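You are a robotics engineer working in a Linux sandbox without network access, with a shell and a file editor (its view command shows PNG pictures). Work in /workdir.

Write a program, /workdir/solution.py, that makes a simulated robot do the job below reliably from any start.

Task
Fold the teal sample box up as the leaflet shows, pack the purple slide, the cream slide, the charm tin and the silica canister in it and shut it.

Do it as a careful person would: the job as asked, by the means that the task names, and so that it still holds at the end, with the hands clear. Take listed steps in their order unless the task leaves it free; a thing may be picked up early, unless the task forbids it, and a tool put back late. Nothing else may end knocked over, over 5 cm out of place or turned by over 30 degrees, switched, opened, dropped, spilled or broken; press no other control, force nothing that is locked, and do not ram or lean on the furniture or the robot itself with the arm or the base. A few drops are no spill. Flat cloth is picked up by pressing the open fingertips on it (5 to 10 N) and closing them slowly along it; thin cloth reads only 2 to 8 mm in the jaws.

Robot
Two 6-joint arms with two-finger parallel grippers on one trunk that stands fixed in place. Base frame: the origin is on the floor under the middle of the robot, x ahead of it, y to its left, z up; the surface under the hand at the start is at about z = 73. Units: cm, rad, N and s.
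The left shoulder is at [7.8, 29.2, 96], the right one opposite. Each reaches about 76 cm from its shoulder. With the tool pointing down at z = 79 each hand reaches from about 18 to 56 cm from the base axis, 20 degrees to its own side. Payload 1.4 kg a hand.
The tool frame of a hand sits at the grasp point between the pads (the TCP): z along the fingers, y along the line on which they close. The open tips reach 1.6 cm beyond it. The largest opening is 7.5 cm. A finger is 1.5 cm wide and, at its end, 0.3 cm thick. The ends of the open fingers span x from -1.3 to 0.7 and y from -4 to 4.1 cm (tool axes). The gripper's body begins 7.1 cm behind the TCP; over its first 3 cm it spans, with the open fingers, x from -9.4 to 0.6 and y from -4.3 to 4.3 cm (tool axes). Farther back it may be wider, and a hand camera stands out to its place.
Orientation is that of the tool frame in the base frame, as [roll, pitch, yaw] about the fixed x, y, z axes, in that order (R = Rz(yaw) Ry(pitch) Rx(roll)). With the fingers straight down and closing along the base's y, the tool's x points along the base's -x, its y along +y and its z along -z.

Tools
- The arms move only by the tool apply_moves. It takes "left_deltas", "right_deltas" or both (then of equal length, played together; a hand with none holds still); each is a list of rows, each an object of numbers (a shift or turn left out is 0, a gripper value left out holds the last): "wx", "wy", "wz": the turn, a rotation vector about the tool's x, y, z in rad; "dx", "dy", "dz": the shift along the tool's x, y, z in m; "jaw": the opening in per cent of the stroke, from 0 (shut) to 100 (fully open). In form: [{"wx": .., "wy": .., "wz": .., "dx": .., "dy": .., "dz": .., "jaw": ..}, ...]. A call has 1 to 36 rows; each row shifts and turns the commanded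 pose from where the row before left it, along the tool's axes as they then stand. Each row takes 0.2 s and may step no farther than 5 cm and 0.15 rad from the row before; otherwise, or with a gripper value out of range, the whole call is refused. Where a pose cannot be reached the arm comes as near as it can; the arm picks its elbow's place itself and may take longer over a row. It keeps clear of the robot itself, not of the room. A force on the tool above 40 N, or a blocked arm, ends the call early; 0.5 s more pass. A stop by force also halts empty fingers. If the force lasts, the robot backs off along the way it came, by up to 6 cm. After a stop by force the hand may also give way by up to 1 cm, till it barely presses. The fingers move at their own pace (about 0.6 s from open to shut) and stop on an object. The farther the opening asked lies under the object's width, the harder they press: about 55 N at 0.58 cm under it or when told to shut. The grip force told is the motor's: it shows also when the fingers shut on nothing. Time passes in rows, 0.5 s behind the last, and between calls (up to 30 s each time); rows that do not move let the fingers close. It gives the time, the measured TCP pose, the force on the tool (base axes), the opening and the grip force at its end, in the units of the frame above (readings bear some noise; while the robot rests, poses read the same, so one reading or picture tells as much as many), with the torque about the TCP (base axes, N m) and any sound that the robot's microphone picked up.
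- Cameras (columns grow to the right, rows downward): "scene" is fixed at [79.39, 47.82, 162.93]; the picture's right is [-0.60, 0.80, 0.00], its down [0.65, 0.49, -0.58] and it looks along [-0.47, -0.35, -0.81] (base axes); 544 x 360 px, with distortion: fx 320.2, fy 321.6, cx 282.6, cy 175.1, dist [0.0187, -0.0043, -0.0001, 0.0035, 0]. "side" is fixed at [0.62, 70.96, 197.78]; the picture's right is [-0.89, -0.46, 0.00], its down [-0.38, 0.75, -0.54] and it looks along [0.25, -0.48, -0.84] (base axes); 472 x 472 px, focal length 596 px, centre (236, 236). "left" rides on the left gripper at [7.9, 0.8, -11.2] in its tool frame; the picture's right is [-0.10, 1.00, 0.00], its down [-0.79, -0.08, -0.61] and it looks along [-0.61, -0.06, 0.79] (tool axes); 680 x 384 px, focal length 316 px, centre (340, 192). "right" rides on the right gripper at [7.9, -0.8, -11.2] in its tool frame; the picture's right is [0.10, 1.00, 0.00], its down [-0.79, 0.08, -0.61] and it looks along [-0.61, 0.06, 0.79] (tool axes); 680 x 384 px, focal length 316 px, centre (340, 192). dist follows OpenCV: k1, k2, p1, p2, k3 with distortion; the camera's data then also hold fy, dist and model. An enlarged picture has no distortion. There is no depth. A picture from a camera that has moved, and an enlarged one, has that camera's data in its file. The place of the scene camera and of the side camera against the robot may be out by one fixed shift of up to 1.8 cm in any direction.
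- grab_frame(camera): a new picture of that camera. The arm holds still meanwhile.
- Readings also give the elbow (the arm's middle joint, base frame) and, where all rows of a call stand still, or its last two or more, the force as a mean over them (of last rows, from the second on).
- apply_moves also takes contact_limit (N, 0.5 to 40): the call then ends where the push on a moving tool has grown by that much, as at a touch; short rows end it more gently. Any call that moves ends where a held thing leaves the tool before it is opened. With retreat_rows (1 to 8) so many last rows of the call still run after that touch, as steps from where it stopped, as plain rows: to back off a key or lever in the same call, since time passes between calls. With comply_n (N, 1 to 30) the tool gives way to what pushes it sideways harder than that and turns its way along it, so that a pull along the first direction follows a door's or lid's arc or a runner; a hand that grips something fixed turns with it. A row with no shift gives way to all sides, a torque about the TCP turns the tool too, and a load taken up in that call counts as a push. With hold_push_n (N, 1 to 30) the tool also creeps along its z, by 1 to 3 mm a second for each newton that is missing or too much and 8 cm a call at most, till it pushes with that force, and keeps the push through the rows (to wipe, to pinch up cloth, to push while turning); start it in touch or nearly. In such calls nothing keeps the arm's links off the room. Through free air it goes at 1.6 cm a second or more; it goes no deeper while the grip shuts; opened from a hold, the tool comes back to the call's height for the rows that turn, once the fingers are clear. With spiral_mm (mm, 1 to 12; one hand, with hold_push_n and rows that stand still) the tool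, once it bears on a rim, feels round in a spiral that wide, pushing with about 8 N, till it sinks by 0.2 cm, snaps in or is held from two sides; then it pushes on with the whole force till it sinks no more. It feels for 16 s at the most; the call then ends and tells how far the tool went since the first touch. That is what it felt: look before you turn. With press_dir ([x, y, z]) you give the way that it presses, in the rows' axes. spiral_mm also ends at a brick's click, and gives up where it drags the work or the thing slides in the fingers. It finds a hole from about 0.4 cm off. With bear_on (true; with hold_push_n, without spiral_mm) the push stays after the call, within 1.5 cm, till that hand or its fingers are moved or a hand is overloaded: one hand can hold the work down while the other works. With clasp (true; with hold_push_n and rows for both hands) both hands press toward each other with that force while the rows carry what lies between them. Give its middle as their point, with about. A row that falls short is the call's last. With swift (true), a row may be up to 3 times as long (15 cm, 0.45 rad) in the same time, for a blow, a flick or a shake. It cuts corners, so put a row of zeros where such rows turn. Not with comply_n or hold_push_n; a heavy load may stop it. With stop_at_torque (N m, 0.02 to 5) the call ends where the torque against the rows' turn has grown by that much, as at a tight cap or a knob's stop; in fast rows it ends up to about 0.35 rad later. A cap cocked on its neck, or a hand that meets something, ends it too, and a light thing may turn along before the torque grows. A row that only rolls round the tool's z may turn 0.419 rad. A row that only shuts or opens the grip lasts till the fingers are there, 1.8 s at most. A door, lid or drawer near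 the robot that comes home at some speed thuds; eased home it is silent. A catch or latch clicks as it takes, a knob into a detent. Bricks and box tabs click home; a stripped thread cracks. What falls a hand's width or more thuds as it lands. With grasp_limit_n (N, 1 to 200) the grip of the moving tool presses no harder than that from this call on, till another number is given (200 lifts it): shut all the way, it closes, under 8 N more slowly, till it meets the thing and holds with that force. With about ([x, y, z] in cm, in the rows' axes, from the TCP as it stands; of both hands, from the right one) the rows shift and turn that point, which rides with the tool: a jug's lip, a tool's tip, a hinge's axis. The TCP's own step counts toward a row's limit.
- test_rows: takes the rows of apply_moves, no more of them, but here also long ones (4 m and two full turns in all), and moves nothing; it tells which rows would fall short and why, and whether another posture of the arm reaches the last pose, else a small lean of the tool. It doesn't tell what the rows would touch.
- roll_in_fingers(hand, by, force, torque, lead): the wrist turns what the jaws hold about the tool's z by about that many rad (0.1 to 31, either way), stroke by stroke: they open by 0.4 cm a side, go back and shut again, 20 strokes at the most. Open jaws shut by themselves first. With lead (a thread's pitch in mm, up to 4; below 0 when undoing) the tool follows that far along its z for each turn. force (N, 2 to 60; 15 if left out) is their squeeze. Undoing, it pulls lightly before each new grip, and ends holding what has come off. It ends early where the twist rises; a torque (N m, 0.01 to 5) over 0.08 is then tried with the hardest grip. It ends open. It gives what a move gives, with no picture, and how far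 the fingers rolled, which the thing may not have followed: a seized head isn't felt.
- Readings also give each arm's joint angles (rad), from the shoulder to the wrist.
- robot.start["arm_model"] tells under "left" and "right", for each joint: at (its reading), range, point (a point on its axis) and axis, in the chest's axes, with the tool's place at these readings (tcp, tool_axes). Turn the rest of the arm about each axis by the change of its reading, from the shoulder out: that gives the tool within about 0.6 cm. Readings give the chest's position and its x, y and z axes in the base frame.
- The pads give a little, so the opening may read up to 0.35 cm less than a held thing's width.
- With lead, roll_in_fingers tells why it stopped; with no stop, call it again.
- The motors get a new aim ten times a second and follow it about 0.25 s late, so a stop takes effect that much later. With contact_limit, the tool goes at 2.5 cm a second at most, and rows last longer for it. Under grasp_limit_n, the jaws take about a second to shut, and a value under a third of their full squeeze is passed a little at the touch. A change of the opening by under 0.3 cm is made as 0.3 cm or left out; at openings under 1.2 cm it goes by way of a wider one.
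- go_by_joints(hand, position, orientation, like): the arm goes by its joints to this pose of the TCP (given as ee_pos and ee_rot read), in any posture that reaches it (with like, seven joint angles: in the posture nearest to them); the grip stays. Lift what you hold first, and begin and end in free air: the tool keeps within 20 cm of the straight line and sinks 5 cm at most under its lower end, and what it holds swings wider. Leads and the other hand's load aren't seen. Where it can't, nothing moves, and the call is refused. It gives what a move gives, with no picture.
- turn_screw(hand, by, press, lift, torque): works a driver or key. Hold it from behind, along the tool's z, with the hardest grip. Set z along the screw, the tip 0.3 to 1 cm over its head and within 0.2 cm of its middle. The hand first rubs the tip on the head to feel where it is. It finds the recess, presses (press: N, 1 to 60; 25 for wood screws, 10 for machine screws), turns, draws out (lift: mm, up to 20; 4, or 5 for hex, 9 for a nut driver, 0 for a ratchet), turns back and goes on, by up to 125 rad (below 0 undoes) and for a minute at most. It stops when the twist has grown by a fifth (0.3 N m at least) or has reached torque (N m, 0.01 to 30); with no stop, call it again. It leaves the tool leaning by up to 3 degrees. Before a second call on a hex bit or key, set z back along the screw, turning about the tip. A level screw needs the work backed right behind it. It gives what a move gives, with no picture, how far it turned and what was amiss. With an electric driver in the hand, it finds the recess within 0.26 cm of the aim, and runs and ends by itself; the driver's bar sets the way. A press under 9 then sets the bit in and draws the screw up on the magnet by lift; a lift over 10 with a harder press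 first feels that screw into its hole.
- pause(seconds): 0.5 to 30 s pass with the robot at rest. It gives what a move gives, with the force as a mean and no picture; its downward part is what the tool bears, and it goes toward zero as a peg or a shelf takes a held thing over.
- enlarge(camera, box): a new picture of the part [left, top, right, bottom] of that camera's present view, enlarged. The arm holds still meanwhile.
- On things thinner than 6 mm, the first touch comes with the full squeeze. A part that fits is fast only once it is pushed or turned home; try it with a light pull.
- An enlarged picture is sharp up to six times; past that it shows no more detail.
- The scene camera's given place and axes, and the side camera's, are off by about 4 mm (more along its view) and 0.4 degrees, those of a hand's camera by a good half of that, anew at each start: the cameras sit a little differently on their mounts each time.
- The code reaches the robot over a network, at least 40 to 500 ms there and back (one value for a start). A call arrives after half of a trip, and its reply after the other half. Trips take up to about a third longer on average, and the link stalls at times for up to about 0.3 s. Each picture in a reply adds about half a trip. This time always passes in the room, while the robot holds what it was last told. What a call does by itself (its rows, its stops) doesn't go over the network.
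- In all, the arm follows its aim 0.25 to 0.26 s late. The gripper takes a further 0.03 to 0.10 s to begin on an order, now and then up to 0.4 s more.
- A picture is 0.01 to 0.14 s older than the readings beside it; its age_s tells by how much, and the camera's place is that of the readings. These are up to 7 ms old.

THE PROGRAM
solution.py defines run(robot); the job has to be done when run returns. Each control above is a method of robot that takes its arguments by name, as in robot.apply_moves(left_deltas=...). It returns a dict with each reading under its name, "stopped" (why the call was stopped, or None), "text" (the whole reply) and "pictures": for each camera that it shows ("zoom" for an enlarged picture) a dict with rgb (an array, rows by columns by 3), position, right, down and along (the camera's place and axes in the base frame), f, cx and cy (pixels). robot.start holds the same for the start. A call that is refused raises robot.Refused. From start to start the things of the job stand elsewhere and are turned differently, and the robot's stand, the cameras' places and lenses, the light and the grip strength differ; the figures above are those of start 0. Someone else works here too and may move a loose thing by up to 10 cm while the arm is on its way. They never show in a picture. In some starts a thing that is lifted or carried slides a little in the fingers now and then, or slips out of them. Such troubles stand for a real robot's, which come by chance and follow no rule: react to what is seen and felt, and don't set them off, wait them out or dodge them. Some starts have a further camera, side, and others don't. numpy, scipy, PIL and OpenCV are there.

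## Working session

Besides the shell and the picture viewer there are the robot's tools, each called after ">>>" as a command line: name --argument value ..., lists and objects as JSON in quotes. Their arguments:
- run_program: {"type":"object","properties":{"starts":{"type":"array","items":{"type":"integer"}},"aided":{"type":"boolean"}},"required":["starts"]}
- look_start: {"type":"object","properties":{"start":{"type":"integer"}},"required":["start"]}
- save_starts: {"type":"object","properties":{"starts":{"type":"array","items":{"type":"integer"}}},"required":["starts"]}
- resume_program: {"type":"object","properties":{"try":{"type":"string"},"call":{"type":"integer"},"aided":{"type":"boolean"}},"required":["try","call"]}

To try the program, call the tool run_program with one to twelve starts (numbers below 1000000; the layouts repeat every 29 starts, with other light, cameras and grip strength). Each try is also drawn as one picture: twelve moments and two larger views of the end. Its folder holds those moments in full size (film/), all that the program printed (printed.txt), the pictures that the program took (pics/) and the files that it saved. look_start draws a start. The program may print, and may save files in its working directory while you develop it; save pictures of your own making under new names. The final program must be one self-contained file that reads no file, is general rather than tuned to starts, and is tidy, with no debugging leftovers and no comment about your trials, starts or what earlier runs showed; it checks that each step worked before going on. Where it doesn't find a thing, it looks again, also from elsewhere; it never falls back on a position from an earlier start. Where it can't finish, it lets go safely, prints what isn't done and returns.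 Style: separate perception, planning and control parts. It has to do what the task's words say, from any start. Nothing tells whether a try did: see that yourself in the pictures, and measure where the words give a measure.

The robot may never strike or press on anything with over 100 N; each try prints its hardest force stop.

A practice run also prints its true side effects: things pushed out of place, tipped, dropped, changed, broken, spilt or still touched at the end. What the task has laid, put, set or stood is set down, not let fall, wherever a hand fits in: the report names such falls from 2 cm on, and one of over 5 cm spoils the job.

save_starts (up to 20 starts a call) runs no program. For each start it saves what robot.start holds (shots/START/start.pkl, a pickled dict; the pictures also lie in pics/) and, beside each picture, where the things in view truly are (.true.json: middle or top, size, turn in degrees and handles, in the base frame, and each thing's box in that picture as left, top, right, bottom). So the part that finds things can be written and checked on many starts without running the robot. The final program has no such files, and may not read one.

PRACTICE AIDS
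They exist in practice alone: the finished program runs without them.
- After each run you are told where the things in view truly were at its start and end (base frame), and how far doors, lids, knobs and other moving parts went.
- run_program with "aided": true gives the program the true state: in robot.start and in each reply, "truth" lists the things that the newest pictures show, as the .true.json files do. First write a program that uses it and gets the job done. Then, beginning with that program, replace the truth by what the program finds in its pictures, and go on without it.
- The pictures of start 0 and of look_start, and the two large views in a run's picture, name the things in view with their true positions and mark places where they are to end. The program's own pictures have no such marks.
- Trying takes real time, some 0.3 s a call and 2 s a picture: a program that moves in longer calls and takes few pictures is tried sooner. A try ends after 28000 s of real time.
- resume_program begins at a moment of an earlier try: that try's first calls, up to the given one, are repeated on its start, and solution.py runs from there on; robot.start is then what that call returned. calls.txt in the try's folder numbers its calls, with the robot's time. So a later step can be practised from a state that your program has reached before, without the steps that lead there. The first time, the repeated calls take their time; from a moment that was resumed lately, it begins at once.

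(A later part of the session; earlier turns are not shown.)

```bash
cd /workdir && cat src/c_planning.py | sed -n 420,810p
```

```text
        def aim(angle, **more):
            return touching(box.folded({side: angle}), side, R, (np.sign(PANELS[side].hinge[0]) * 14.8, along), 80, **more)

        ready = aim(box.angles[side] - 5, off=1)
        aims = [raised(ready, 4), ready, aim(90, pace=0.7), aim(101, pace=0.7, wait=1), aim(75, off=0.5, pace=0.5)]
        yield Stroke(hand, aims + [raised(aims[-1], 4)], (side, *children(side)),
                     merit=tilt / 100 - abs(lean) / 200)


FRONT = ("front", "top", "inner")


def rolling_strokes(box):
    """Raises the front wall, rolls the inner wall over the ears and pinches both till the tabs are home.

    A wall that has sprung back from this is raised by the trailing finger alone.
    """
    point, axis, out, up = box.fold_axes("front")
    first = np.array([box.angles[name] for name in FRONT])
    free_edge, inset = -14.225 - panel_width("inner"), 1.5
    for hand, along, lean, flip in itertools.product(HANDS, (-1, 0, 1), (-15, 0, 15), (1, -1)):
        upright = leaning(up, out, axis, lean, flip)
        leading = -np.sign(upright[:, 1] @ out)

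        def bending(angles, tilt, push=0.0, pull=0.0, opening=None, aside=np.zeros(3), **more):
            """The leading finger meets the inner wall near its free edge; the other backs the front wall."""
            shape = box.folded(dict(zip(FRONT, angles)))
            R, slope = rotation(axis, -tilt) @ upright, sum(angles)
            target = shape.point(-along, free_edge + inset, 0, "inner")
            if slope < 108 - tilt:
                edge = shape.point(-along, free_edge + 0.2, 0, "inner")
                down = -up * cos(tilt - 18) - out * sin(tilt - 18)
                target = edge + down * min(inset, (edge[2] - TABLE - 0.3) / cos(tilt - 18))
            if opening is None:
                opening = (shape.point(0, -13, 0, "front") - target) @ out / cos(tilt)
            at = np.array([lowest_corner(R), leading * (opening / 2 + 0.3 * (slope < 180 - tilt)), FINGER_TIP])
            force = push * shape.direction(EZ, "inner") * (1 if slope < 185 else EZ) - pull * out
            return Aim(tool_pose(target + aside, R, at), opening, shape, force, at, **more)

        def astride(angles, tilt, opening, height, press=0.0, push=0.0, off=0.0, pace=0.6, **more):
            """The trailing fingertip meets the front wall at this height; the leading one is beyond the fold."""
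            shape, R = box.folded(dict(zip(FRONT, angles))), rotation(axis, -tilt) @ upright
            at = np.array([lowest_corner(R), -leading * opening / 2, FINGER_TIP])
            target = shape.point(-along, -HALF_WIDTH - CARD / 2 - height, -off, "front")
            force = push * shape.direction(EZ, "front") - press * up
            return Aim(tool_pose(target, R, at), opening, shape, force, at * (1, press == 0, 1), pace, **more)

        shut = (90, 90, 90)
        if first[1:].sum() < 55:
            ready = bending(first, 42, opening=0, aside=2 * out)
            aims = [raised(ready, 4), ready]
            aims += [bending((front, first[1] + 6 * share, first[2] + 6 * share), 42, 1.2 * share, opening=0)
                     for front, share in zip(np.linspace(first[0], 93, 5), np.linspace(0, 1, 5))]
            aims += [bending((93, 22, 12), 35, 2.5, 0.5, 0), bending((93, 38, 13), 28, 2.5, 0.5, 2),
                     bending((93, 54, 13), 20, 2.6, 0.7, 5), bending((93, 70, 13), 14, 2.8, 1, 6.2)]
            aims += [bending((91, 80, inner), tilt, 5, 1.5, pace=0.6, feel=True) for inner, tilt in ((18, 10), (30, 6), (45, 3))]
            aims += [astride(shut, 0, 3.9, 1.5, 7)]
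        else:
            ready = astride(first, 50, 7.2, 4.7, off=1)
            aims = [replace(ready, pose=shifted(ready.pose, -5 * ready.pose[:3, 2])), ready]
            aims += [astride((front, *first[1:]), tilt, 7.2, 4.7, push=push)
                     for front, tilt, push in np.linspace((first[0], 50, 0), (91, 41, 2.5), 5)]
            aims += [astride((91, *first[1:]), 41, opening, 4.7, push=2.5) for opening in np.linspace(6.4, 2.7, 6)]
            aims += [astride(shut, 30, 2.1, 4.6, 8), astride(shut, 18, 1.8, 4, 11, wait=1), astride(shut, 8, 1.8, 3, 11, wait=1),
                     astride(shut, 0, 2.6, 1.5, 9)]
        aims += [astride(shut, 0, 3.6, 0, 9, wait=1), astride(shut, 0, 3.6, 0.3, wait=1),
                 replace(astride(shut, 0, 0.9, 0.3, wait=8, grip=25, pace=1), opening=0), astride(shut, 0, 1.3, 0.3, wait=3)]
        yield Stroke(hand, aims + wiping_aims(aims[-1].box, upright, -along, 1.3, 7), (*FRONT, "base"),
                     merit=-abs(lean) / 100 - abs(along) / 30)


def wiping_aims(box, R, along, opening, grip):
    """Pinches the rolled front wall and wipes it down till its tabs click into the floor.

    The pinch is light: it has to line the tabs up with their slots, but a hard one would lock the wall on the ears.
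    """
    def aim(height, opening, press=0, **more):
        return Aim(tool_pose(box.point(along, -7.3, height), R, TIP), opening, box, -press * EZ, TIP, **more)

    aims = [aim(2.8, opening, wait=1), aim(2.8, 0, wait=10, grip=grip)]
    aims += [aim(2.6, 0, share * grip, wait=2, grip=grip, pace=0.5) for share in (1, 1.5, 2, 2.5)]
    return aims + [aim(0.8, 0, 3, wait=1, grip=grip), aim(0.8, 2.8, wait=3), aim(11, 2.8)]


def seating_strokes(box, along, grip):
    point, axis, out, up = box.fold_axes("front")
    for hand, lean, flip in itertools.product(HANDS, (-15, 0, 15), (1, -1)):
        aims = wiping_aims(box, leaning(up, out, axis, lean, flip), along, 3.2, grip)
        yield Stroke(hand, [raised(aims[0], 8), *aims], (*FRONT, "base"), merit=-abs(lean) / 40)


def pressing_strokes(box, y, first, press, touches):
    """Presses what stands `first` high at this y down to the rim."""
    for hand, bearing, lean, flip in itertools.product(HANDS, (90, 270), (0, 15), (1, -1)):
        across = box.direction(toward(bearing))
        R = tool_axes(across * sin(lean) - EZ * cos(lean), flip * across)
        tip = TIP + EX * lowest_corner(R) * (lean > 0)

        def aim(height, press=0, **more):
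            return Aim(tool_pose(box.point(0, y, height), R, tip), 2, box, -press * EZ, tip, **more)

        aims = [aim(first + 5), aim(first + 0.8), aim(RIM + 0.1, press / 3, pace=0.5, wait=1),
                aim(RIM, press, pace=0.5, wait=3), aim(RIM + 0.4, pace=0.5, wait=1), aim(first + 2, pace=0.5), aim(first + 5)]
        yield Stroke(hand, aims, touches, merit=-lean / 60)


def holding_strokes(box, hand, spots, press=20):
    """Pins the box down with both fingertips."""
    for (x, y), bearing, lean, flip in itertools.product(spots, range(0, 360, 30), (15, 30), (1, -1)):
        R = tool_axes(-EZ * cos(lean) - toward(bearing) * sin(lean), flip * toward(bearing))
        tip = np.array([lowest_corner(R), 0, FINGER_TIP])

        def aim(height, press=0, **more):
            return Aim(tool_pose(box.point(x, y, CARD + height), R, tip), 6, box, -press * EZ, tip, **more)

        yield Stroke(hand, [aim(8), aim(0.8, pace=2), aim(0, press / 3, pace=0.6), aim(0, press, wait=1)],
                     ("base", "front", "back", "lid"))


DRAG_SLACK = np.array([0.7, 0.5, 3])


def dragging_strokes(box, hand, spots, goal):
    """One hand's part in sliding the box to a goal: a fingertip presses on it and pulls along.

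    It aims a little beyond, as the soft arms fall short.
    """
    places = places_between(place_of(box.place), goal)
    beyond = np.clip(places[-1] - places[0], -DRAG_SLACK, DRAG_SLACK)
    course = [box.at(place) for place in places_between(places[0], places[-1] + beyond)]
    for (x, y), bearing, lean, flip in itertools.product(spots, range(0, 360, 30), (10, 25), (1, -1)):
        R = tool_axes(-EZ * cos(lean) - toward(bearing) * sin(lean), flip * toward(bearing))
        tip, track = np.array([lowest_corner(R), 0, FINGER_TIP]), [shape.point(x, y, CARD) for shape in course]
        way = track[-1] - track[0]
        pull = 0.4 * way / max(np.linalg.norm(way), 2)

        def aim(i, height=0.0, push=np.zeros(3), **more):
            return Aim(tool_pose(track[i] + height * EZ, R, tip), 0, course[i], push, tip, **more)

        aims = [aim(0, 7), aim(0, 0.8, pace=2), aim(0, 0, -10 * EZ, pace=0.7, wait=1)]
        aims += [aim(i, 0, 10 * (pull - EZ)) for i in range(1, len(course))]
        aims += [aim(-1, 0, 6 * (pull - EZ), wait=2), aim(-1, 0, -2 * EZ, wait=2), aim(-1, 1.5, pace=0.6), aim(-1, 7, pace=2)]
        yield Stroke(hand, aims, ("base", *FRONT, "back", "lid"), merit=-abs(x) / 30)


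def places_between(start, goal):
    return np.linspace(start, [*goal[:2], start[2] + wrapped(goal[2] - start[2])], 5)


LID = ("back", "lid", "flap", "wing+", "wing-")


def on_lid(box, R, along, back, lid, **more):
    """The aim at which the shut fingers hold the lid at these angles.

    A lid that is bent already is met at its hinge till the back wall stands, or its wings would land on the ears.
    """
    spot = along, 15 if lid > 25 and back < 90 else np.interp(back + lid, (30, 80, 140), (25.2, 23, 19.5))
    return touching(box.folded({"back": back, "lid": lid}), "lid", R, spot, -20, **more)


def lid_pushes(box, R, along, *ends):
    """Aims that get behind the lid and push it upright and on to these angles; R has the fingers upright."""
    def aim(back, lid, **more):
        tilt = np.interp(back + lid, (20, 120), (52, 44))
        return on_lid(box, rotation(box.crease("back")[1], -tilt) @ R, along, back, lid, **more)

    first = box.angles["back"], box.angles["lid"]
    ready = aim(*first, off=2.5, pace=2)
    ready = replace(ready, push=np.zeros(3))
    behind = replace(ready, pose=shifted(ready.pose, 5 * box.direction(EY)))
    course = [*np.linspace(first, (89.5, max(first[1], 14)), 6), *((90, max(first[1], lid)) for lid in ends)]
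    return [raised(behind, 11), behind, ready] + [aim(*angles, pace=1.3) for angles in course]


def raising_strokes(box):
    """Hoists the lid by its flap till the fingers can get behind it, then pushes the back wall upright."""
    point, axis, out, up = box.fold_axes("back")
    first = np.array([box.angles[name] for name in ("back", "lid", "flap")])
    for hand, along, lean, flip in itertools.product(HANDS, (-4, 0, 4), (-30, -15, 0, 15, 30), (1, -1)):
        upright = leaning(up, out, axis, lean, flip)

        def on_flap(angles, opening, lift=0.0, back=0.0, **more):
            shape = box.folded(dict(zip(("back", "lid", "flap"), angles)))
            R = rotation(axis, min(sum(angles), 90) - 90) @ upright
            return Aim(tool_pose(shape.point(along, 30.3 + back, CARD / 2, "flap"), R, TIP), opening, shape,
                       lift * shape.direction(EZ, "lid"), **more)

        taken, top, rest = first + (0, 0, 12), np.array([60, 4, 32]), np.array([25, 2, first[2]])
        aims = [on_flap(taken, 3.2, back=8), on_flap(taken, 3.2, back=3, pace=2), on_flap(taken, 3.2),
                on_flap(taken, 0, wait=6, grip=10)]
        aims += [on_flap(angles, 0, 1, grip=10, pace=1.5) for angles in np.linspace(taken, top, 7)[1:]]
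        aims += [on_flap(angles, 0, grip=10, pace=1.5) for angles in np.linspace(top, rest, 4)[1:]]
        aims += [on_flap(rest, 3.2, wait=3), on_flap(rest, 3.2, back=4.5, pace=2)]
        pushes = lid_pushes(aims[-1].box, upright, along, 18)
        aims += pushes + [replace(aim, push=aim.push / 2, pace=2) for aim in pushes[-3:2:-1]]
        aims += [replace(aims[-1], pose=shifted(aims[-1].pose, 4 * out), push=np.zeros(3))]
        yield Stroke(hand, aims + [raised(aims[-1], 8)], LID, merit=-abs(lean) / 100 - abs(along) / 30)


def shutting_strokes(box):
    """Pushes back wall and lid over from behind till the lid begins to come down."""
    point, axis, out, up = box.fold_axes("back")
    for hand, along, lean, flip in itertools.product(HANDS, (-4, 0, 4), (-30, -15, 0, 15, 30), (1, -1)):
        aims = lid_pushes(box, leaning(up, out, axis, lean, flip), along, 32, 45, 57)
        yield Stroke(hand, aims, LID, merit=-abs(lean) / 100 - abs(along) / 30)


def before_box(box):
    """Orientations that lean out over the front wall with the camera toward the lid, and their merits."""
    for tilt, bearing in itertools.product((30, 38), (-30, -15, 0, 15, 30)):
        inward = rotation(EZ, bearing) @ box.direction(EY)
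        yield tool_axes(inward * sin(tilt) - EZ * cos(tilt), inward), -abs(bearing) / 100 - (tilt - 30) / 50


def rim_holding_strokes(box, hand, press=12):
    """Pins the box down by the outer edge of its front wall, with the end of the shut fingers."""
    for along, (R, merit) in itertools.product((-4, 0, 4), before_box(box)):
        def aim(height, press=0, out=0, **more):
            at = TIP - 0.4 * EX
            return Aim(tool_pose(box.point(along, -HALF_WIDTH - out, RIM + height), R, at), 0, box, -press * EZ, at, **more)

        yield Stroke(hand, [aim(3, out=5), aim(1.2, pace=2), aim(0, press / 3, pace=0.6), aim(0, press, wait=1)],
                     (*FRONT, "base"), merit - abs(along) / 20)


def tucking_strokes(box, hand):
    """Straddles the lid's front corner: one finger bends the springy flap in, the other brings the lid down."""
    point, axis, out, up = box.fold_axes("front")
    lid, flap = box.angles["lid"], box.angles["flap"]
    for along, lean, flip in itertools.product((-3, 0, 3), (-30, -15, 0, 15, 30), (1, -1)):
        upright = leaning(up, out, axis, lean, flip)

        def aim(lid, angle, press, share=1.0, free=0.0, **more):
            """The front fingertip slides up the flap as the lid sinks, so that it stays above the rim."""
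            shape = box.folded({"back": 89, "lid": lid, "flap": angle})
            lever = np.interp(lid, (62, 80, 84), (3.8, 2.1, 1.0))
            opening = max(lever + 2, 5) + free
            outer = shape.point(along, 27.87 + lever, -free, "flap")
            x, y, z = moved(inverse(shape.frames["lid"]), outer)
            inner = shape.point(along, y - math.sqrt(opening ** 2 - z ** 2), 0, "lid")
            R = rotation(axis, -math.degrees(math.asin((inner - outer) @ up / opening))) @ upright
            at = np.array([lowest_corner(R), np.sign(R[:, 1] @ out) * opening / 2, FINGER_TIP])
            push = share * crease_moment("flap", angle, flap) / 3.8 * shape.direction(EZ, "flap") + press * shape.direction(EZ, "lid")
            return Aim(tool_pose(outer, R, at), opening, shape, push, at, pace=0.6, **more)

        ready, held = aim(lid, flap, 0), (max(lid, 52), flap + 6)
        aims = [raised(ready, 5), raised(ready, 1.2), aim(*held, 0.3, wait=1)]
        aims += [aim(*angles, 0.3) for angles in np.linspace(held, (59, 106), 6)[1:]]
        aims += [aim(64, 105, 1), aim(70, 103, 2), aim(76, 101, 2.5), aim(81, 99, 3, wait=1), aim(82, 96, 3, 0.5),
                 aim(84, 92, 3, 0, wait=2), aim(84, 90, 3, 0, 2, wait=2)]
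        yield Stroke(hand, aims + [raised(aims[-1], 1.5, pace=0.5), raised(aims[-1], 7)], (*LID, *FRONT),
                     -abs(lean) / 100 - abs(along) / 20)


def backing_aims(box, pushing, tucking):
    """For the hand that has pushed the lid: aims to go behind the back wall, and to back it against a tuck."""
    R, along = pushing.pose[:3, :3], moved(inverse(box.place), pushing.pose[:3, 3])[0]

    def behind(force, off=0.0, **more):
        aim = touching(box.folded({"back": 89}), "back", R, (along, HALF_WIDTH + 4.9), 80, off, **more)
        return replace(aim, push=force * box.direction(-EY))

    leaving = replace(on_lid(box, R, along, 90, 54, off=2), push=np.zeros(3))
    forces = [aim.push @ box.direction(EY) for aim in tucking]
    return ([leaving, raised(behind(0, 1.5), 3), behind(0, 1.5), behind(0.5, pace=0.6, wait=1)],
            [behind(max(force, 0), 0.5 * (aim.box.angles["lid"] > 82.5)) for force, aim in zip(forces, tucking)])


# ======================================================================================================
# Planning: where the box and the samples go, and how a sample is carried
# ======================================================================================================

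SAMPLE_GRIP = 20


def stations(box, table):
    """Where the box can be worked on, from near to far.

    There it lies square to the robot with its lid to one side, well on the table and clear of what stands on it.
    """
    yaw = 180 * round(place_of(box.place)[2] / 180)
    y = -7 * cos(yaw)
    edge = 41 - table.inset(np.array([41, y, TABLE]))
    places = np.array([(x, y, yaw) for x in np.arange(max(36, edge + 6), max(46.5, edge + 14.5))])
    standing = cKDTree(table.obstacles[:, :2])
    rooms = np.array([standing.query(box.at(place).cloud()[:, :2])[0].min() for place in places])
    return places[rooms >= min(1.5, rooms.max())]


def work_zone(box, places):
    """Gives how far a sample lies beyond what the blank sweeps on its way, and beyond what the hands need round it."""
    swept = np.vstack([box.at(place).cloud()[::4] for place in places_between(place_of(box.place), places.mean(0))])
    before = lifted(list(itertools.product((-3, 0, 3), (-22, -25, -28))), 0)
    worked = np.vstack([np.vstack([box.at(place).cloud()[::4], moved(flat_pose(*place), before)]) for place in places[::3]])
    return lambda sample: min(sample.room(swept) - 1.5, sample.room(worked) - 4.5)


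def resting_places(belief, sample, table, others, room):
    """Free places on the table at which a sample is easy to take up again, and their merits."""
    spots = table.free[(table.free[:, :2] % 3 == 0).all(1) & (table.free[:, 0] > 26)]
    reach = np.linalg.norm(spots[:, :2] - belief.arms[HANDS[int(sample.place[1] < 0)]].foot[:2], axis=1)
    travel = np.linalg.norm(spots[:, :2] - sample.place[:2], axis=1)
    places = []
    near = (reach < 58) & (travel > 3.5)
    for spot, merit in zip(spots[near], (-np.maximum(reach - 45, 0) / 12 - travel / 60)[near]):
        for yaw in range(0, 360, 30 if sample.is_slide else 360):
            there = sample.at((*spot[:2], yaw))
            apart = min(there.room(others) - 2.5, table.inset(there.spine()).min() - sample.radius - 2.5)
            if apart > 0:
                places.append((merit + comfort(apart, 3) / 2 + 2 * comfort(room(there), 2), there.place))
    return sorted(places, key=lambda item: -item[0])[:60]


def slot_places(box, sample, others):
    """Free places in the box, as near to the sample's own as can be, and their merits."""
    near, places = -np.sign(box.direction(EX)[0]), []
    for dx, dy in sorted(itertools.product(range(-16, 6), range(-8, 9)), key=np.linalg.norm):
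        spot = box.point(near * (sample.slot[0] + dx), sample.slot[1] + dy)
        for yaw in (90, 270) if sample.is_slide else (0,):
            there = sample.at((*spot[:2], place_of(box.place)[2] + yaw))
            if is_packed(box, there, 0.5) and there.room(others) > 0.4 - 0.5 * sample.is_slide:
                places.append((comfort(there.room(others), 1.2) - math.hypot(dx, dy) / 2, there.place))
        if len(places) >= 8:
            break
    return places


def is_packed(box, sample, spare=0.0):
    """Whether a sample lies in the box, clear by so much of where wings and flap come down."""
    x, y, _ = moved(inverse(box.place), sample.spine()).T
    return min(10.1 - abs(x).max(), y.min() + 5.8, 7.6 - y.max()) > sample.radius + spare


def leaves_room(box, sample):
    """Whether a slide keeps to its own half of the box."""
    return not sample.is_slide or abs(moved(inverse(box.place), sample.spine())[:, 1] - sample.slot[1]).max() < 1.8


def holds(sample, exact):
    """Where to take a sample: the lowest point of the fingertips, the line that they close on, and a merit.

    A slide that is taken askew may turn in the fingers, so that will not do where it has to be set down exactly.
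    """
    if not sample.is_slide:
        return [((0, 0, height), bearing, -height / 2) for bearing in range(0, 180, 15) for height in (0.1, 0.9, 1.6)
                if height < sample.parts[0][:, 2].max() - 1]
    askew = [((0, y, 0.1), bearing, -1.8 - abs(bearing) / 30) for y in (-4.4, 4.0) for bearing in (-32, -16, 16, 32)]
    square = [((0, y, 0.1), 0, merit) for y, merit in ((-1.2, 0), (1.4, -0.1), (-2.8, -0.8), (-4.4, -1.8), (4.0, -1.8))]
    return square + ([] if exact else askew + [((x, 1.3, 1.8), 90, -2.3) for x in (1.5, -1.5)])


def grasping_strokes(box, sample, exact):
    frame = flat_pose(*sample.place)
    tilts = [0, *(way * tilt for tilt in (10, 20, 30, 36, 42, 47, 51, 55) for way in (1, -1))]
    for hand, (spot, bearing, merit), tilt, flip in itertools.product(HANDS, holds(sample, exact), tilts, (1, -1)):
        closing = frame[:3, :3] @ toward(bearing)
        R = rotation(closing, tilt) @ tool_axes(-EZ, flip * np.cross(closing, EZ))
        pad, corner = np.array([-0.45, 0, FINGER_TIP - 0.8]), np.array([lowest_corner(R), 0, FINGER_TIP])
        T = tool_pose(moved(frame, spot) + EZ * (R @ (pad - corner))[2], R, pad)
        down = Aim(T, FULL_OPENING - 0.3, box, -2 * EZ * (spot[2] < 0.5), corner, pace=0.35, wait=1)
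        shut = replace(down, opening=0, grip=SAMPLE_GRIP, wait=8)
        aims = [raised(down, 7), raised(down, 1.5, pace=1.5), down, shut, raised(shut, 1.5, pace=0.5), raised(shut, 5, pace=1.5)]
        yield Stroke(hand, aims, ("base",), merit - abs(tilt) / 40)


def setting_strokes(box, sample, grasp, places, width):
    """Sets down what a grasp holds, as it stood, and lets go."""
    held = grasp.aims[2]
    for (merit, place), turn in itertools.product(places, range(0, 360, 360 if sample.is_slide else 15)):
        T = flat_pose(*place + (0, 0, turn)) @ inverse(flat_pose(*sample.place)) @ held.pose
        down = Aim(T, 0, box, -1.5 * EZ, held.at, pace=0.4, wait=2, grip=SAMPLE_GRIP)
        free = replace(down, opening=width + 1.1, push=held.push / 2, wait=4)
        aims = [raised(down, 9), raised(down, 1.2, pace=1.2), down, free, raised(free, 3, pace=0.6), raised(free, 9, pace=1.5)]
        yield Stroke(grasp.hand, aims, ("base",), merit)


def best_carriages(belief, box, sample, places, obstacles, exact):
    """Pairs of a grasp and a setting down, best first."""
    pairs = []
    for grasp in ranked(belief, grasping_strokes(box, sample, exact), obstacles, 24):
        settings = setting_strokes(box, sample, grasp, places, 2 * sample.radius - sample.is_slide * 0.7)
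        pairs += [(grasp, setting) for setting in ranked(belief, settings, obstacles, 6)[:2]]
    return sorted(pairs, key=lambda pair: -pair[0].merit - pair[1].merit)
```

```bash
cd /workdir && cat src/d_control.py src/e_worker.py
```

```text
# ======================================================================================================
# Control
# ======================================================================================================

MOST_ROWS = 36


def row_between(A, B):
    step = inverse(A) @ B
    values = (*step[:3, 3] / 100, *turn_vector(step[:3, :3]))
    return dict(zip(("dx", "dy", "dz", "wx", "wy", "wz"), map(float, values)))


def legs(starts, goals, pace):
    """For each hand the poses from its start to its goal, in as many even steps as the slowest needs."""
    gaps = [gap(starts[hand], goals[hand]) for hand in goals]
    count = max(math.ceil(max(distance / pace, angle / min(0.145, 0.04 * pace), 1)) for distance, angle in gaps)
    return [{hand: between(starts[hand], goals[hand], (i + 1) / count) for hand in goals} for i in range(count)]


class Stopped(Exception):
    """A move ended early."""


class Arms:
    """Turns aims into rows, and keeps track of what is commanded and what is read."""

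    def __init__(self, robot, belief):
        self.robot, self.belief = robot, belief
        self.grips = dict.fromkeys(HANDS, FULL_GRIP)
        self.carrying = dict.fromkeys(HANDS, False)
        self.clicks = 0
        self.take(robot.start)
        self.commands = dict(self.poses)
        self.told_openings = dict(self.openings)

    def take(self, reading):
        self.reading = reading
        self.clicks += str(reading.get("heard")).count("click")
        self.poses = {hand: read_pose(reading, hand) for hand in HANDS}
        self.joints = {hand: self.belief.arms[hand].solve(self.poses[hand])[0] for hand in HANDS}
        self.openings = {hand: reading[hand + "_gripper_width"] for hand in HANDS}

    def tool(self, hand):
        """Where the tool truly is."""
        return self.belief.arms[hand].tool(self.belief.actual(hand, self.joints[hand]))

    def view(self, camera):
        picture = self.robot.grab_frame(camera=camera)["pictures"][camera]
        return View(camera, picture, self.joints, self.openings)

    def trailing(self, hand, aim):
        """How far the tool trails an aim along its push, and how far one more newton would bring it."""
        arm, way = self.belief.arms[hand], unit(aim.push)
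        joints = self.belief.actual(hand, self.joints[hand])
        levers = arm.torques(joints, aim.at, way)
        tool = arm.tool(joints - LINK_GIVE * arm.torques(joints, aim.at, aim.push))
        return (moved(aim.pose, aim.at) - moved(tool, aim.at)) @ way, 100 * levers ** 2 @ (MOTOR_GIVE + LINK_GIVE)

    def follow(self, hand, aims):
        """Takes the aims in turn; at those that are felt, the push is fitted to what the card needs."""
        extra, batch = 0.0, []
        for aim in aims:
            if not (aim.feel and np.any(aim.push)):
                batch.append(aim)
            else:
                planned = np.linalg.norm(aim.push)
                aim = replace(aim, push=max(planned + extra, 0.1) * unit(aim.push))
                self.pass_through({hand: batch + [aim]})
                lag, give = self.trailing(hand, aim)
                extra, batch = np.clip(extra + 0.7 * lag / give, -0.8 * planned, 8), []
        if batch:
            self.pass_through({hand: batch})

    def pass_through(self, aims):
        """Takes the hands through equally long lists of aims, in step; the first hand's set pace and grip."""
        goals = {hand: self.belief.arms[hand].tool(commanded_joints(self.belief, hand, aims[hand])[0]) for hand in aims}
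        for grip, leading in itertools.groupby(enumerate(next(iter(aims.values()))), lambda item: item[1].grip):
            path, last = [], self.commands
            for i, aim in leading:
                goal, openings = {hand: goals[hand][i] for hand in aims}, {hand: aims[hand][i].opening for hand in aims}
                path += [(poses, openings) for poses in legs(last, goal, aim.pace) + [goal] * aim.wait]
                last = goal
            self.play(path, grip)

    def play(self, path, grip):
        """Plays a path of (poses, openings). Card that slides out of the fingers does not end it.

        A stop makes both arms go slack, so a hand that holds the box down has to lean on it anew.
        """
        while path:
            wanted = dict(self.commands)
            why = self.send(path[:MOST_ROWS], grip)
            if not why:
                path = path[MOST_ROWS:]
                continue
            row = re.search(r"row (\d+)", why)
            if "left the tool" not in why or not row or any(self.carrying[hand] for hand in path[0][0]):
                raise Stopped(why)
            path = path[min(int(row.group(1)), len(path) - 1):]
            for goals in ({hand: wanted[hand] for hand in HANDS if hand not in path[0][0]}, path[0][0]):
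                if goals:
                    self.send([(poses, self.told_openings | path[0][1]) for poses in legs(self.commands, goals, 3)], None)

    def send(self, path, grip):
        """One call of the robot; returns why it ended early, if it did."""
        arguments = {}
        for hand in path[0][0]:
            rows = arguments[hand + "_deltas"] = []
            for poses, openings in path:
                rows.append(row_between(self.commands[hand], poses[hand]))
                if len(rows) == 1 or openings[hand] != self.told_openings[hand]:
                    rows[-1]["jaw"] = float(np.clip(100 * openings[hand] / FULL_OPENING, 0, 100))
                self.commands[hand], self.told_openings[hand] = poses[hand], openings[hand]
            if grip not in (None, self.grips[hand]):
                arguments["grasp_limit_n"] = self.grips[hand] = grip
        self.take(self.robot.apply_moves(**arguments))
        why = self.reading["stopped"] or ("out of reach" if "out of reach" in self.reading["text"] else None)
        if why:
            self.commands = dict(self.poses)
        return why

    def travel(self, hand, poses, aim):
        """Takes a hand through free air to an aim."""
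        aims = [Aim(T, aim.opening, pace=4, grip=aim.grip) for T in poses]
        self.follow(hand, aims[:-1] + [replace(aim, pace=2.5, wait=2)])
        distance, angle = gap(self.commands[hand], self.poses[hand])
        if distance > 0.6 or angle > 0.025:
            self.commands[hand] = self.poses[hand]
            self.follow(hand, [replace(aim, wait=2)])

    def set_fingers(self, hand, opening):
        if abs(opening - self.told_openings[hand]) > 0.5:
            self.play([({hand: self.commands[hand]}, {hand: opening})] * 4, FULL_GRIP)

    def allows(self, paths):
        """Asks the robot whether the hands can take these poses, one after the other, with the fingers as they are."""
        total = sum(len(path) for path in paths.values())
        rows, done = {}, 0
        for hand, path in paths.items():
            poses = [self.commands[hand], *path]
            moves = [row_between(a, b) for a, b in zip(poses, poses[1:])]
            rows[hand + "_deltas"] = [{"dx": 0.0}] * done + moves + [{"dx": 0.0}] * (total - done - len(moves))
            done += len(moves)
        try:
            return not any("fall short" in key for key in self.robot.test_rows(**rows))
        except self.robot.Refused:
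            return False


# ======================================================================================================
# Control: strokes made with an eye on the box and the samples
# ======================================================================================================

SIDES = dict(zip(HANDS, (1, -1)))
PARKED = {hand: pose((30, 36 * s, 98), tool_axes(-EZ, -EX)) for hand, s in SIDES.items()}
OVERLOOKS = [((30, 14, 102), (0.15, 0, -1), (-1, 0, 0)), ((44, 16, 104), (0.45, -0.35, -1), (0.3, 1, 0)),
             ((36, 8, 90), (0.2, -0.3, -1), (-1, -0.6, 0)), ((46, 26, 104), (0.5, 0.2, -1), (-0.2, -1, 0)),
             ((50, 34, 98), (0.4, 0, -1), (-1, 0, 0)), ((30, 26, 102), (0, 0, -1), (0, -1, 0)),
             ((30, 36, 98), (0, 0, -1), (-1, 0, 0))]
PATCHES = lifted(list(itertools.product((68, 52, 36), (-10, -30, -50, 10, 30, 50))), TABLE)


class Unreachable(Unfinished):
    """No stroke of the kind can be made."""


class Worker:
    def __init__(self, robot):
        self.belief = Belief(robot.start)
        self.arms = Arms(robot, self.belief)
        self.view = self.table = None
        self.samples = {}
        self.other_shapes = []
        self.tried = []

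    @property
    def box(self):
        return self.belief.box

    @property
    def obstacles(self):
        fixed = self.table.obstacles if self.table else np.zeros((0, 3))
        return np.vstack([fixed, *(thing.cloud() for thing in (*self.samples.values(), *self.other_shapes))])

    def things_besides(self, name):
        return np.vstack([self.table.obstacles, *(sample.cloud() for sample in self.samples.values() if sample.name != name)])

    # Free air

    def route(self, hand, start, goal):
        idle = Aim(self.arms.tool(other(hand)), self.arms.openings[other(hand)])
        things = np.vstack([self.box.cloud(), self.obstacles, hand_points(idle)])
        return route(self.belief.arms[hand], start, goal, things, 7 if self.arms.carrying[hand] else 3)

    def go(self, hand, aim):
        self.arms.travel(hand, self.route(hand, self.arms.tool(hand), aim.pose), aim)

    def park(self, *hands):
        for hand in hands:
            if gap(self.arms.tool(hand), PARKED[hand])[0] > 3:
                self.go(hand, Aim(PARKED[hand], FULL_OPENING))

    def withdraw(self):
        """Lets go of any card and takes both hands away, the higher one first; one at the trunk first moves off it."""
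        for hand in sorted(HANDS, key=lambda hand: -self.arms.tool(hand)[2, 3]):
            tool, opening = self.arms.tool(hand), min(self.arms.openings[hand] + 1.2, FULL_OPENING)
            tool = shifted(tool, np.clip(25 - tool[0, 3], 0, 2) * EX)
            for aim in (Aim(tool, opening, wait=3), Aim(self.route(hand, tool, PARKED[hand])[0], opening)):
                with contextlib.suppress(Stopped):
                    self.arms.follow(hand, [aim])
            with contextlib.suppress(Stopped):
                self.park(hand)

    # Choosing strokes

    def path(self, strokes, most, back=True):
        """The poses of one hand's strokes, with the ways to them and back, thinned out."""
        hand = strokes[0].hand
        last, aims = self.arms.tool(hand), []
        for stroke in strokes:
            aims += [Aim(T, 0) for T in self.route(hand, last, stroke.aims[0].pose)[:-1]] + stroke.aims
            last = aims[-1].pose
        aims += [Aim(T, 0) for T in self.route(hand, last, PARKED[hand]) if back]
        poses = self.belief.arms[hand].tool(commanded_joints(self.belief, hand, aims)[0])
        return list(poses[np.unique(np.linspace(0, len(poses) - 1, most).round().astype(int))])

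    def first_allowed(self, plans):
        """The first plan, a row of strokes for one hand, that the robot can follow with the other hand parked."""
        for strokes in plans[:12]:
            self.park(other(strokes[0].hand))
            if self.arms.allows({strokes[0].hand: self.path(strokes, 34)}):
                return strokes
        raise Unreachable("a hand cannot get there")

    def choose(self, strokes):
        return self.first_allowed([[stroke] for stroke in ranked(self.belief, strokes, self.obstacles, 12)])[0]

    def choose_held(self, strokes, holding):
        self.park(*HANDS)
        for stroke, hold in itertools.islice(best_pairs(self.belief, strokes, holding, self.obstacles), 25):
            self.arms.set_fingers(stroke.hand, stroke.widest)
            if self.arms.allows({hold.hand: self.path([hold], 8, False), stroke.hand: self.path([stroke], 28)}):
                return stroke, hold
        raise Unreachable("the two hands cannot get there together")

    # Making strokes

    def begin(self, stroke):
        """Takes a hand to its stroke, looks once more, and returns the aims moved to where the box is."""
        planned = stroke.aims[0].box.place
        self.go(stroke.hand, stroke.aims[0])
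        lost = not self.look(stroke.hand) and (mismatch(self.view, self.box) > (0.25, 0.6)).any()
        distance, angle = gap(planned, self.box.place)
        if lost or distance > 3.5 or angle > 0.2:
            raise Stopped("the box has moved")
        return displaced(stroke, self.box.place @ inverse(planned)).aims

    def varied(self, strokes):
        """The strokes, with less merit for those that are like one made before."""
        for stroke in strokes:
            stroke.merit -= 0.4 * sum(stroke.is_like(earlier) for earlier in self.tried)
            yield stroke

    def make(self, strokes):
        stroke = self.choose(self.varied(strokes))
        self.tried.append(stroke)
        self.arms.follow(stroke.hand, self.begin(stroke))

    def make_held(self, strokes, spots, press=20):
        """Makes a stroke while the other hand pins the box down at one of the spots."""
        spots = [spot for spot in spots if self.table.inset(self.box.point(*spot)) > 2.5]
        stroke, hold = self.choose_held(self.varied(strokes), lambda hand: holding_strokes(self.box, hand, spots, press))
        self.tried.append(stroke)
        pinning = self.begin(hold)
        self.arms.follow(hold.hand, pinning)
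        self.arms.follow(stroke.hand, self.begin(stroke))
        self.park(stroke.hand)
        self.arms.follow(hold.hand, pinning[-2::-1])

    # Looking

    def look(self, hand, anywhere=False, otherwise=None):
        self.view = self.arms.view(hand)
        return self.belief.update(self.view, anywhere, otherwise)

    def look_at(self, points, distances, liking, earlier, otherwise=None):
        """Looks at some points from a side that is not among the earlier ones, and adds it to these."""
        def merits(lines):
            return liking(lines) - sum(2 * np.exp(8 * (lines @ line - 1)) for line in earlier)

        try:
            stroke = self.choose(viewing_strokes(self.belief, self.box, points, self.box.cloud()[::25], distances, merits))
            earlier.append(unit((stroke.aims[0].pose @ self.belief.cameras[stroke.hand])[:3, 3] - points.mean(0)))
            self.go(stroke.hand, stroke.aims[0])
        except Stopped as stop:
            self.withdraw()
            raise Unreachable("a camera cannot get there") from stop
        return self.look(stroke.hand, otherwise=otherwise)

    def inspect(self, before, expected, *watched):
        """Finds out where the box lies and how far the creases are folded that a move should have bent.

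        It looks from one side after another till the watched creases are made out, as expected or as before.
        """
        expected, watched, earlier, fit = dict(expected), list(watched), [], None
        self.other_shapes = [self.box.folded({name: before[name] + share * (expected[name] - before[name]) for name in expected})
                             for share in (0, 0.33, 0.67, 1)]
        for guess, spread, doubt in ((expected, 5, 0), (expected, 9, 0.3), (before, 5, 0.3), (before, 9, 0.3),
                                     (expected, 14, 0.3), (before, 14, 0.3), (expected, 14, 0.5), (before, 14, 0.5)):
            self.belief.loosen("place", (1, 1, 3))
            self.belief.loosen("creases", [4 * (spread > 10 and not fit)] * len(CREASES))
            for name in expected:
                self.belief.expect({name: guess[name]}, spread + doubt * abs(expected[name] - before[name]))
            box, name, fit = self.box, watched[0] if watched else "base", None
            with contextlib.suppress(Unreachable):
                fit = self.look_at(moved(box.frames[name], SURFACES[name][::3]), (22, 28), partial(telling, box, name), earlier,
                                   {name: (before if guess is expected else expected)[name] for name in expected})
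            for name in [name for name in watched if fit and fit.shows(name) and (self.belief.spread(name) < 2.5 or len(earlier) > 1)]:
                watched.remove(name)
                del expected[name]
            if fit and not watched:
                self.other_shapes = []
                return
        raise Unfinished("the box cannot be made out")

    def survey(self):
        """Finds the blank, learns the arms' errors from it, maps the table and finds the samples."""
        views, found = [], False
        for hand in HANDS * 2:
            if found and len(views) >= 2 * len(OVERLOOKS):
                break
            self.park(other(hand))
            for place, fingers, camera in np.array(OVERLOOKS) * (1, SIDES[hand], 1):
                self.go(hand, Aim(pose(place, tool_axes(fingers, camera)), FULL_OPENING))
                found = bool(self.look(hand, not found)) or found
                views.append(self.view)
        if not found:
            raise Unfinished("the box is not to be seen")
        for view in views:
            self.belief.locate(view)
        self.table = Table(views, self.box.cloud())
        for sample in SAMPLES:
            self.samples[sample.name] = self.sighted(views, sample) or self.search(sample, views)
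        self.table = Table(views, np.vstack([thing.cloud() for thing in (self.box, *self.samples.values())]))

    def sighted(self, views, sample):
        others = [known for name, known in self.samples.items() if name != sample.name]
        return best_sighting(views, self.box, sample, lambda seen: (
            self.table.inset(seen.spine()).min() > -5 and all(known.room(seen.spine()) > 0 for known in others)))

    def search(self, sample, views):
        """Looks for a sample where it was last, then further and further from there; adds the views taken."""
        patches, earlier = PATCHES[self.table.inset(PATCHES) > -5], []
        if sample.place is not None:
            last = sample.spine().mean(0)
            patches = [last] * 3 + sorted(patches, key=lambda patch: np.linalg.norm(patch - last))
        for i, patch in enumerate(patches):
            close = sample.place is not None and i < 2
            with contextlib.suppress(Unreachable):
                self.look_at(patch + BALL * (sample.radius + 4 * sample.is_slide if close else 9) * (1, 1, 0.3),
                             (20, 25) if close else (27, 32), lambda lines: 4 * lines[:, 2], earlier if close else [])
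                views.append(self.view)
                if seen := self.sighted([self.view], sample):
                    return seen
        raise Unfinished(f"the {sample.name} is not to be seen")

    def find(self, name):
        self.samples[name] = self.search(self.samples[name], [])
        return self.samples[name]

    # Moving things

    def drag(self, goal):
        """Slides the box to a place with a fingertip of each hand."""
        box, rows = self.box, (-17 if self.box.angles["front"] < 20 else -2, 22)
        ends = []
        for hand, y in zip(HANDS, rows if box.direction(EY)[1] < 0 else rows[::-1]):
            spots = [(x, y) for x in (0, 4, -4, 7, -7)
                     if min(self.table.inset(shape.point(x, y)) for shape in (box, box.at(goal))) > 2]
            ends.append(ranked(self.belief, dragging_strokes(box, hand, spots, goal), self.obstacles, 12))
        self.park(*HANDS)
        for pair in sorted(itertools.product(*ends), key=lambda pair: -pair[0].merit - pair[1].merit
                           - comfort(arm_room(self.belief, *pair), 7))[:12]:
            if self.arms.allows({stroke.hand: self.path([stroke], 18, False) for stroke in pair}):
                return self.arms.pass_through({stroke.hand: self.begin(stroke) for stroke in pair})
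        raise Unreachable("the box cannot be slid")

    def holds_something(self, hand):
        return 1.5 < self.arms.openings[hand] < FULL_OPENING - 0.8

    def carry(self, sample, places, into_box):
        """Takes a sample to one of the places, if it can; where it then is remains to be seen."""
        del self.samples[sample.name]
        try:
            grasp, setting = self.first_allowed(best_carriages(self.belief, self.box, sample, places, self.obstacles, into_box))
            self.go(grasp.hand, grasp.aims[0])
            self.look(grasp.hand)
            if unit(self.view.pose[:3, 3] - sample.spine().mean(0))[2] > 0.6:
                seen = self.sighted([self.view], sample)
                if seen and np.linalg.norm(seen.spine() - sample.spine(), axis=1).max() < 2.5:
                    grasp = displaced(grasp, flat_pose(*seen.place) @ inverse(flat_pose(*sample.place)))
                    sample = seen
                elif self.view.bares(sample.cloud()) > 0.9:
                    return
            if self.take_up(grasp) and self.set_down(setting, into_box, grasp):
                sample = sample.at(place_of(setting.aims[2].pose @ inverse(grasp.aims[2].pose) @ flat_pose(*sample.place)))
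        finally:
            self.arms.carrying = dict.fromkeys(HANDS, False)
            self.samples[sample.name] = sample

    def take_up(self, grasp):
        self.arms.follow(grasp.hand, grasp.aims[:4])
        self.arms.carrying[grasp.hand] = self.holds_something(grasp.hand)
        if not self.arms.carrying[grasp.hand]:
            self.arms.follow(grasp.hand, grasp.aims[2::-1])
            return False
        with contextlib.suppress(Stopped):
            self.arms.follow(grasp.hand, grasp.aims[4:])
        return self.holds_something(grasp.hand)

    def set_down(self, setting, into_box, grasp):
        """Returns whether the sample got there. If its way is barred twice, it goes back to where it was taken."""
        hand = setting.hand
        for stroke in (setting, setting, replace(grasp, aims=grasp.aims[::-1])):
            with contextlib.suppress(Stopped):
                if into_box and stroke is setting:
                    aims = self.begin(stroke)
                else:
                    aims = stroke.aims
                    self.go(hand, aims[0])
                if self.holds_something(hand):
                    self.arms.follow(hand, aims)
                    return stroke is setting
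            if not self.holds_something(hand) or self.arms.told_openings[hand] > 0:
                break
        raise Stopped("the sample has left the fingers")
```

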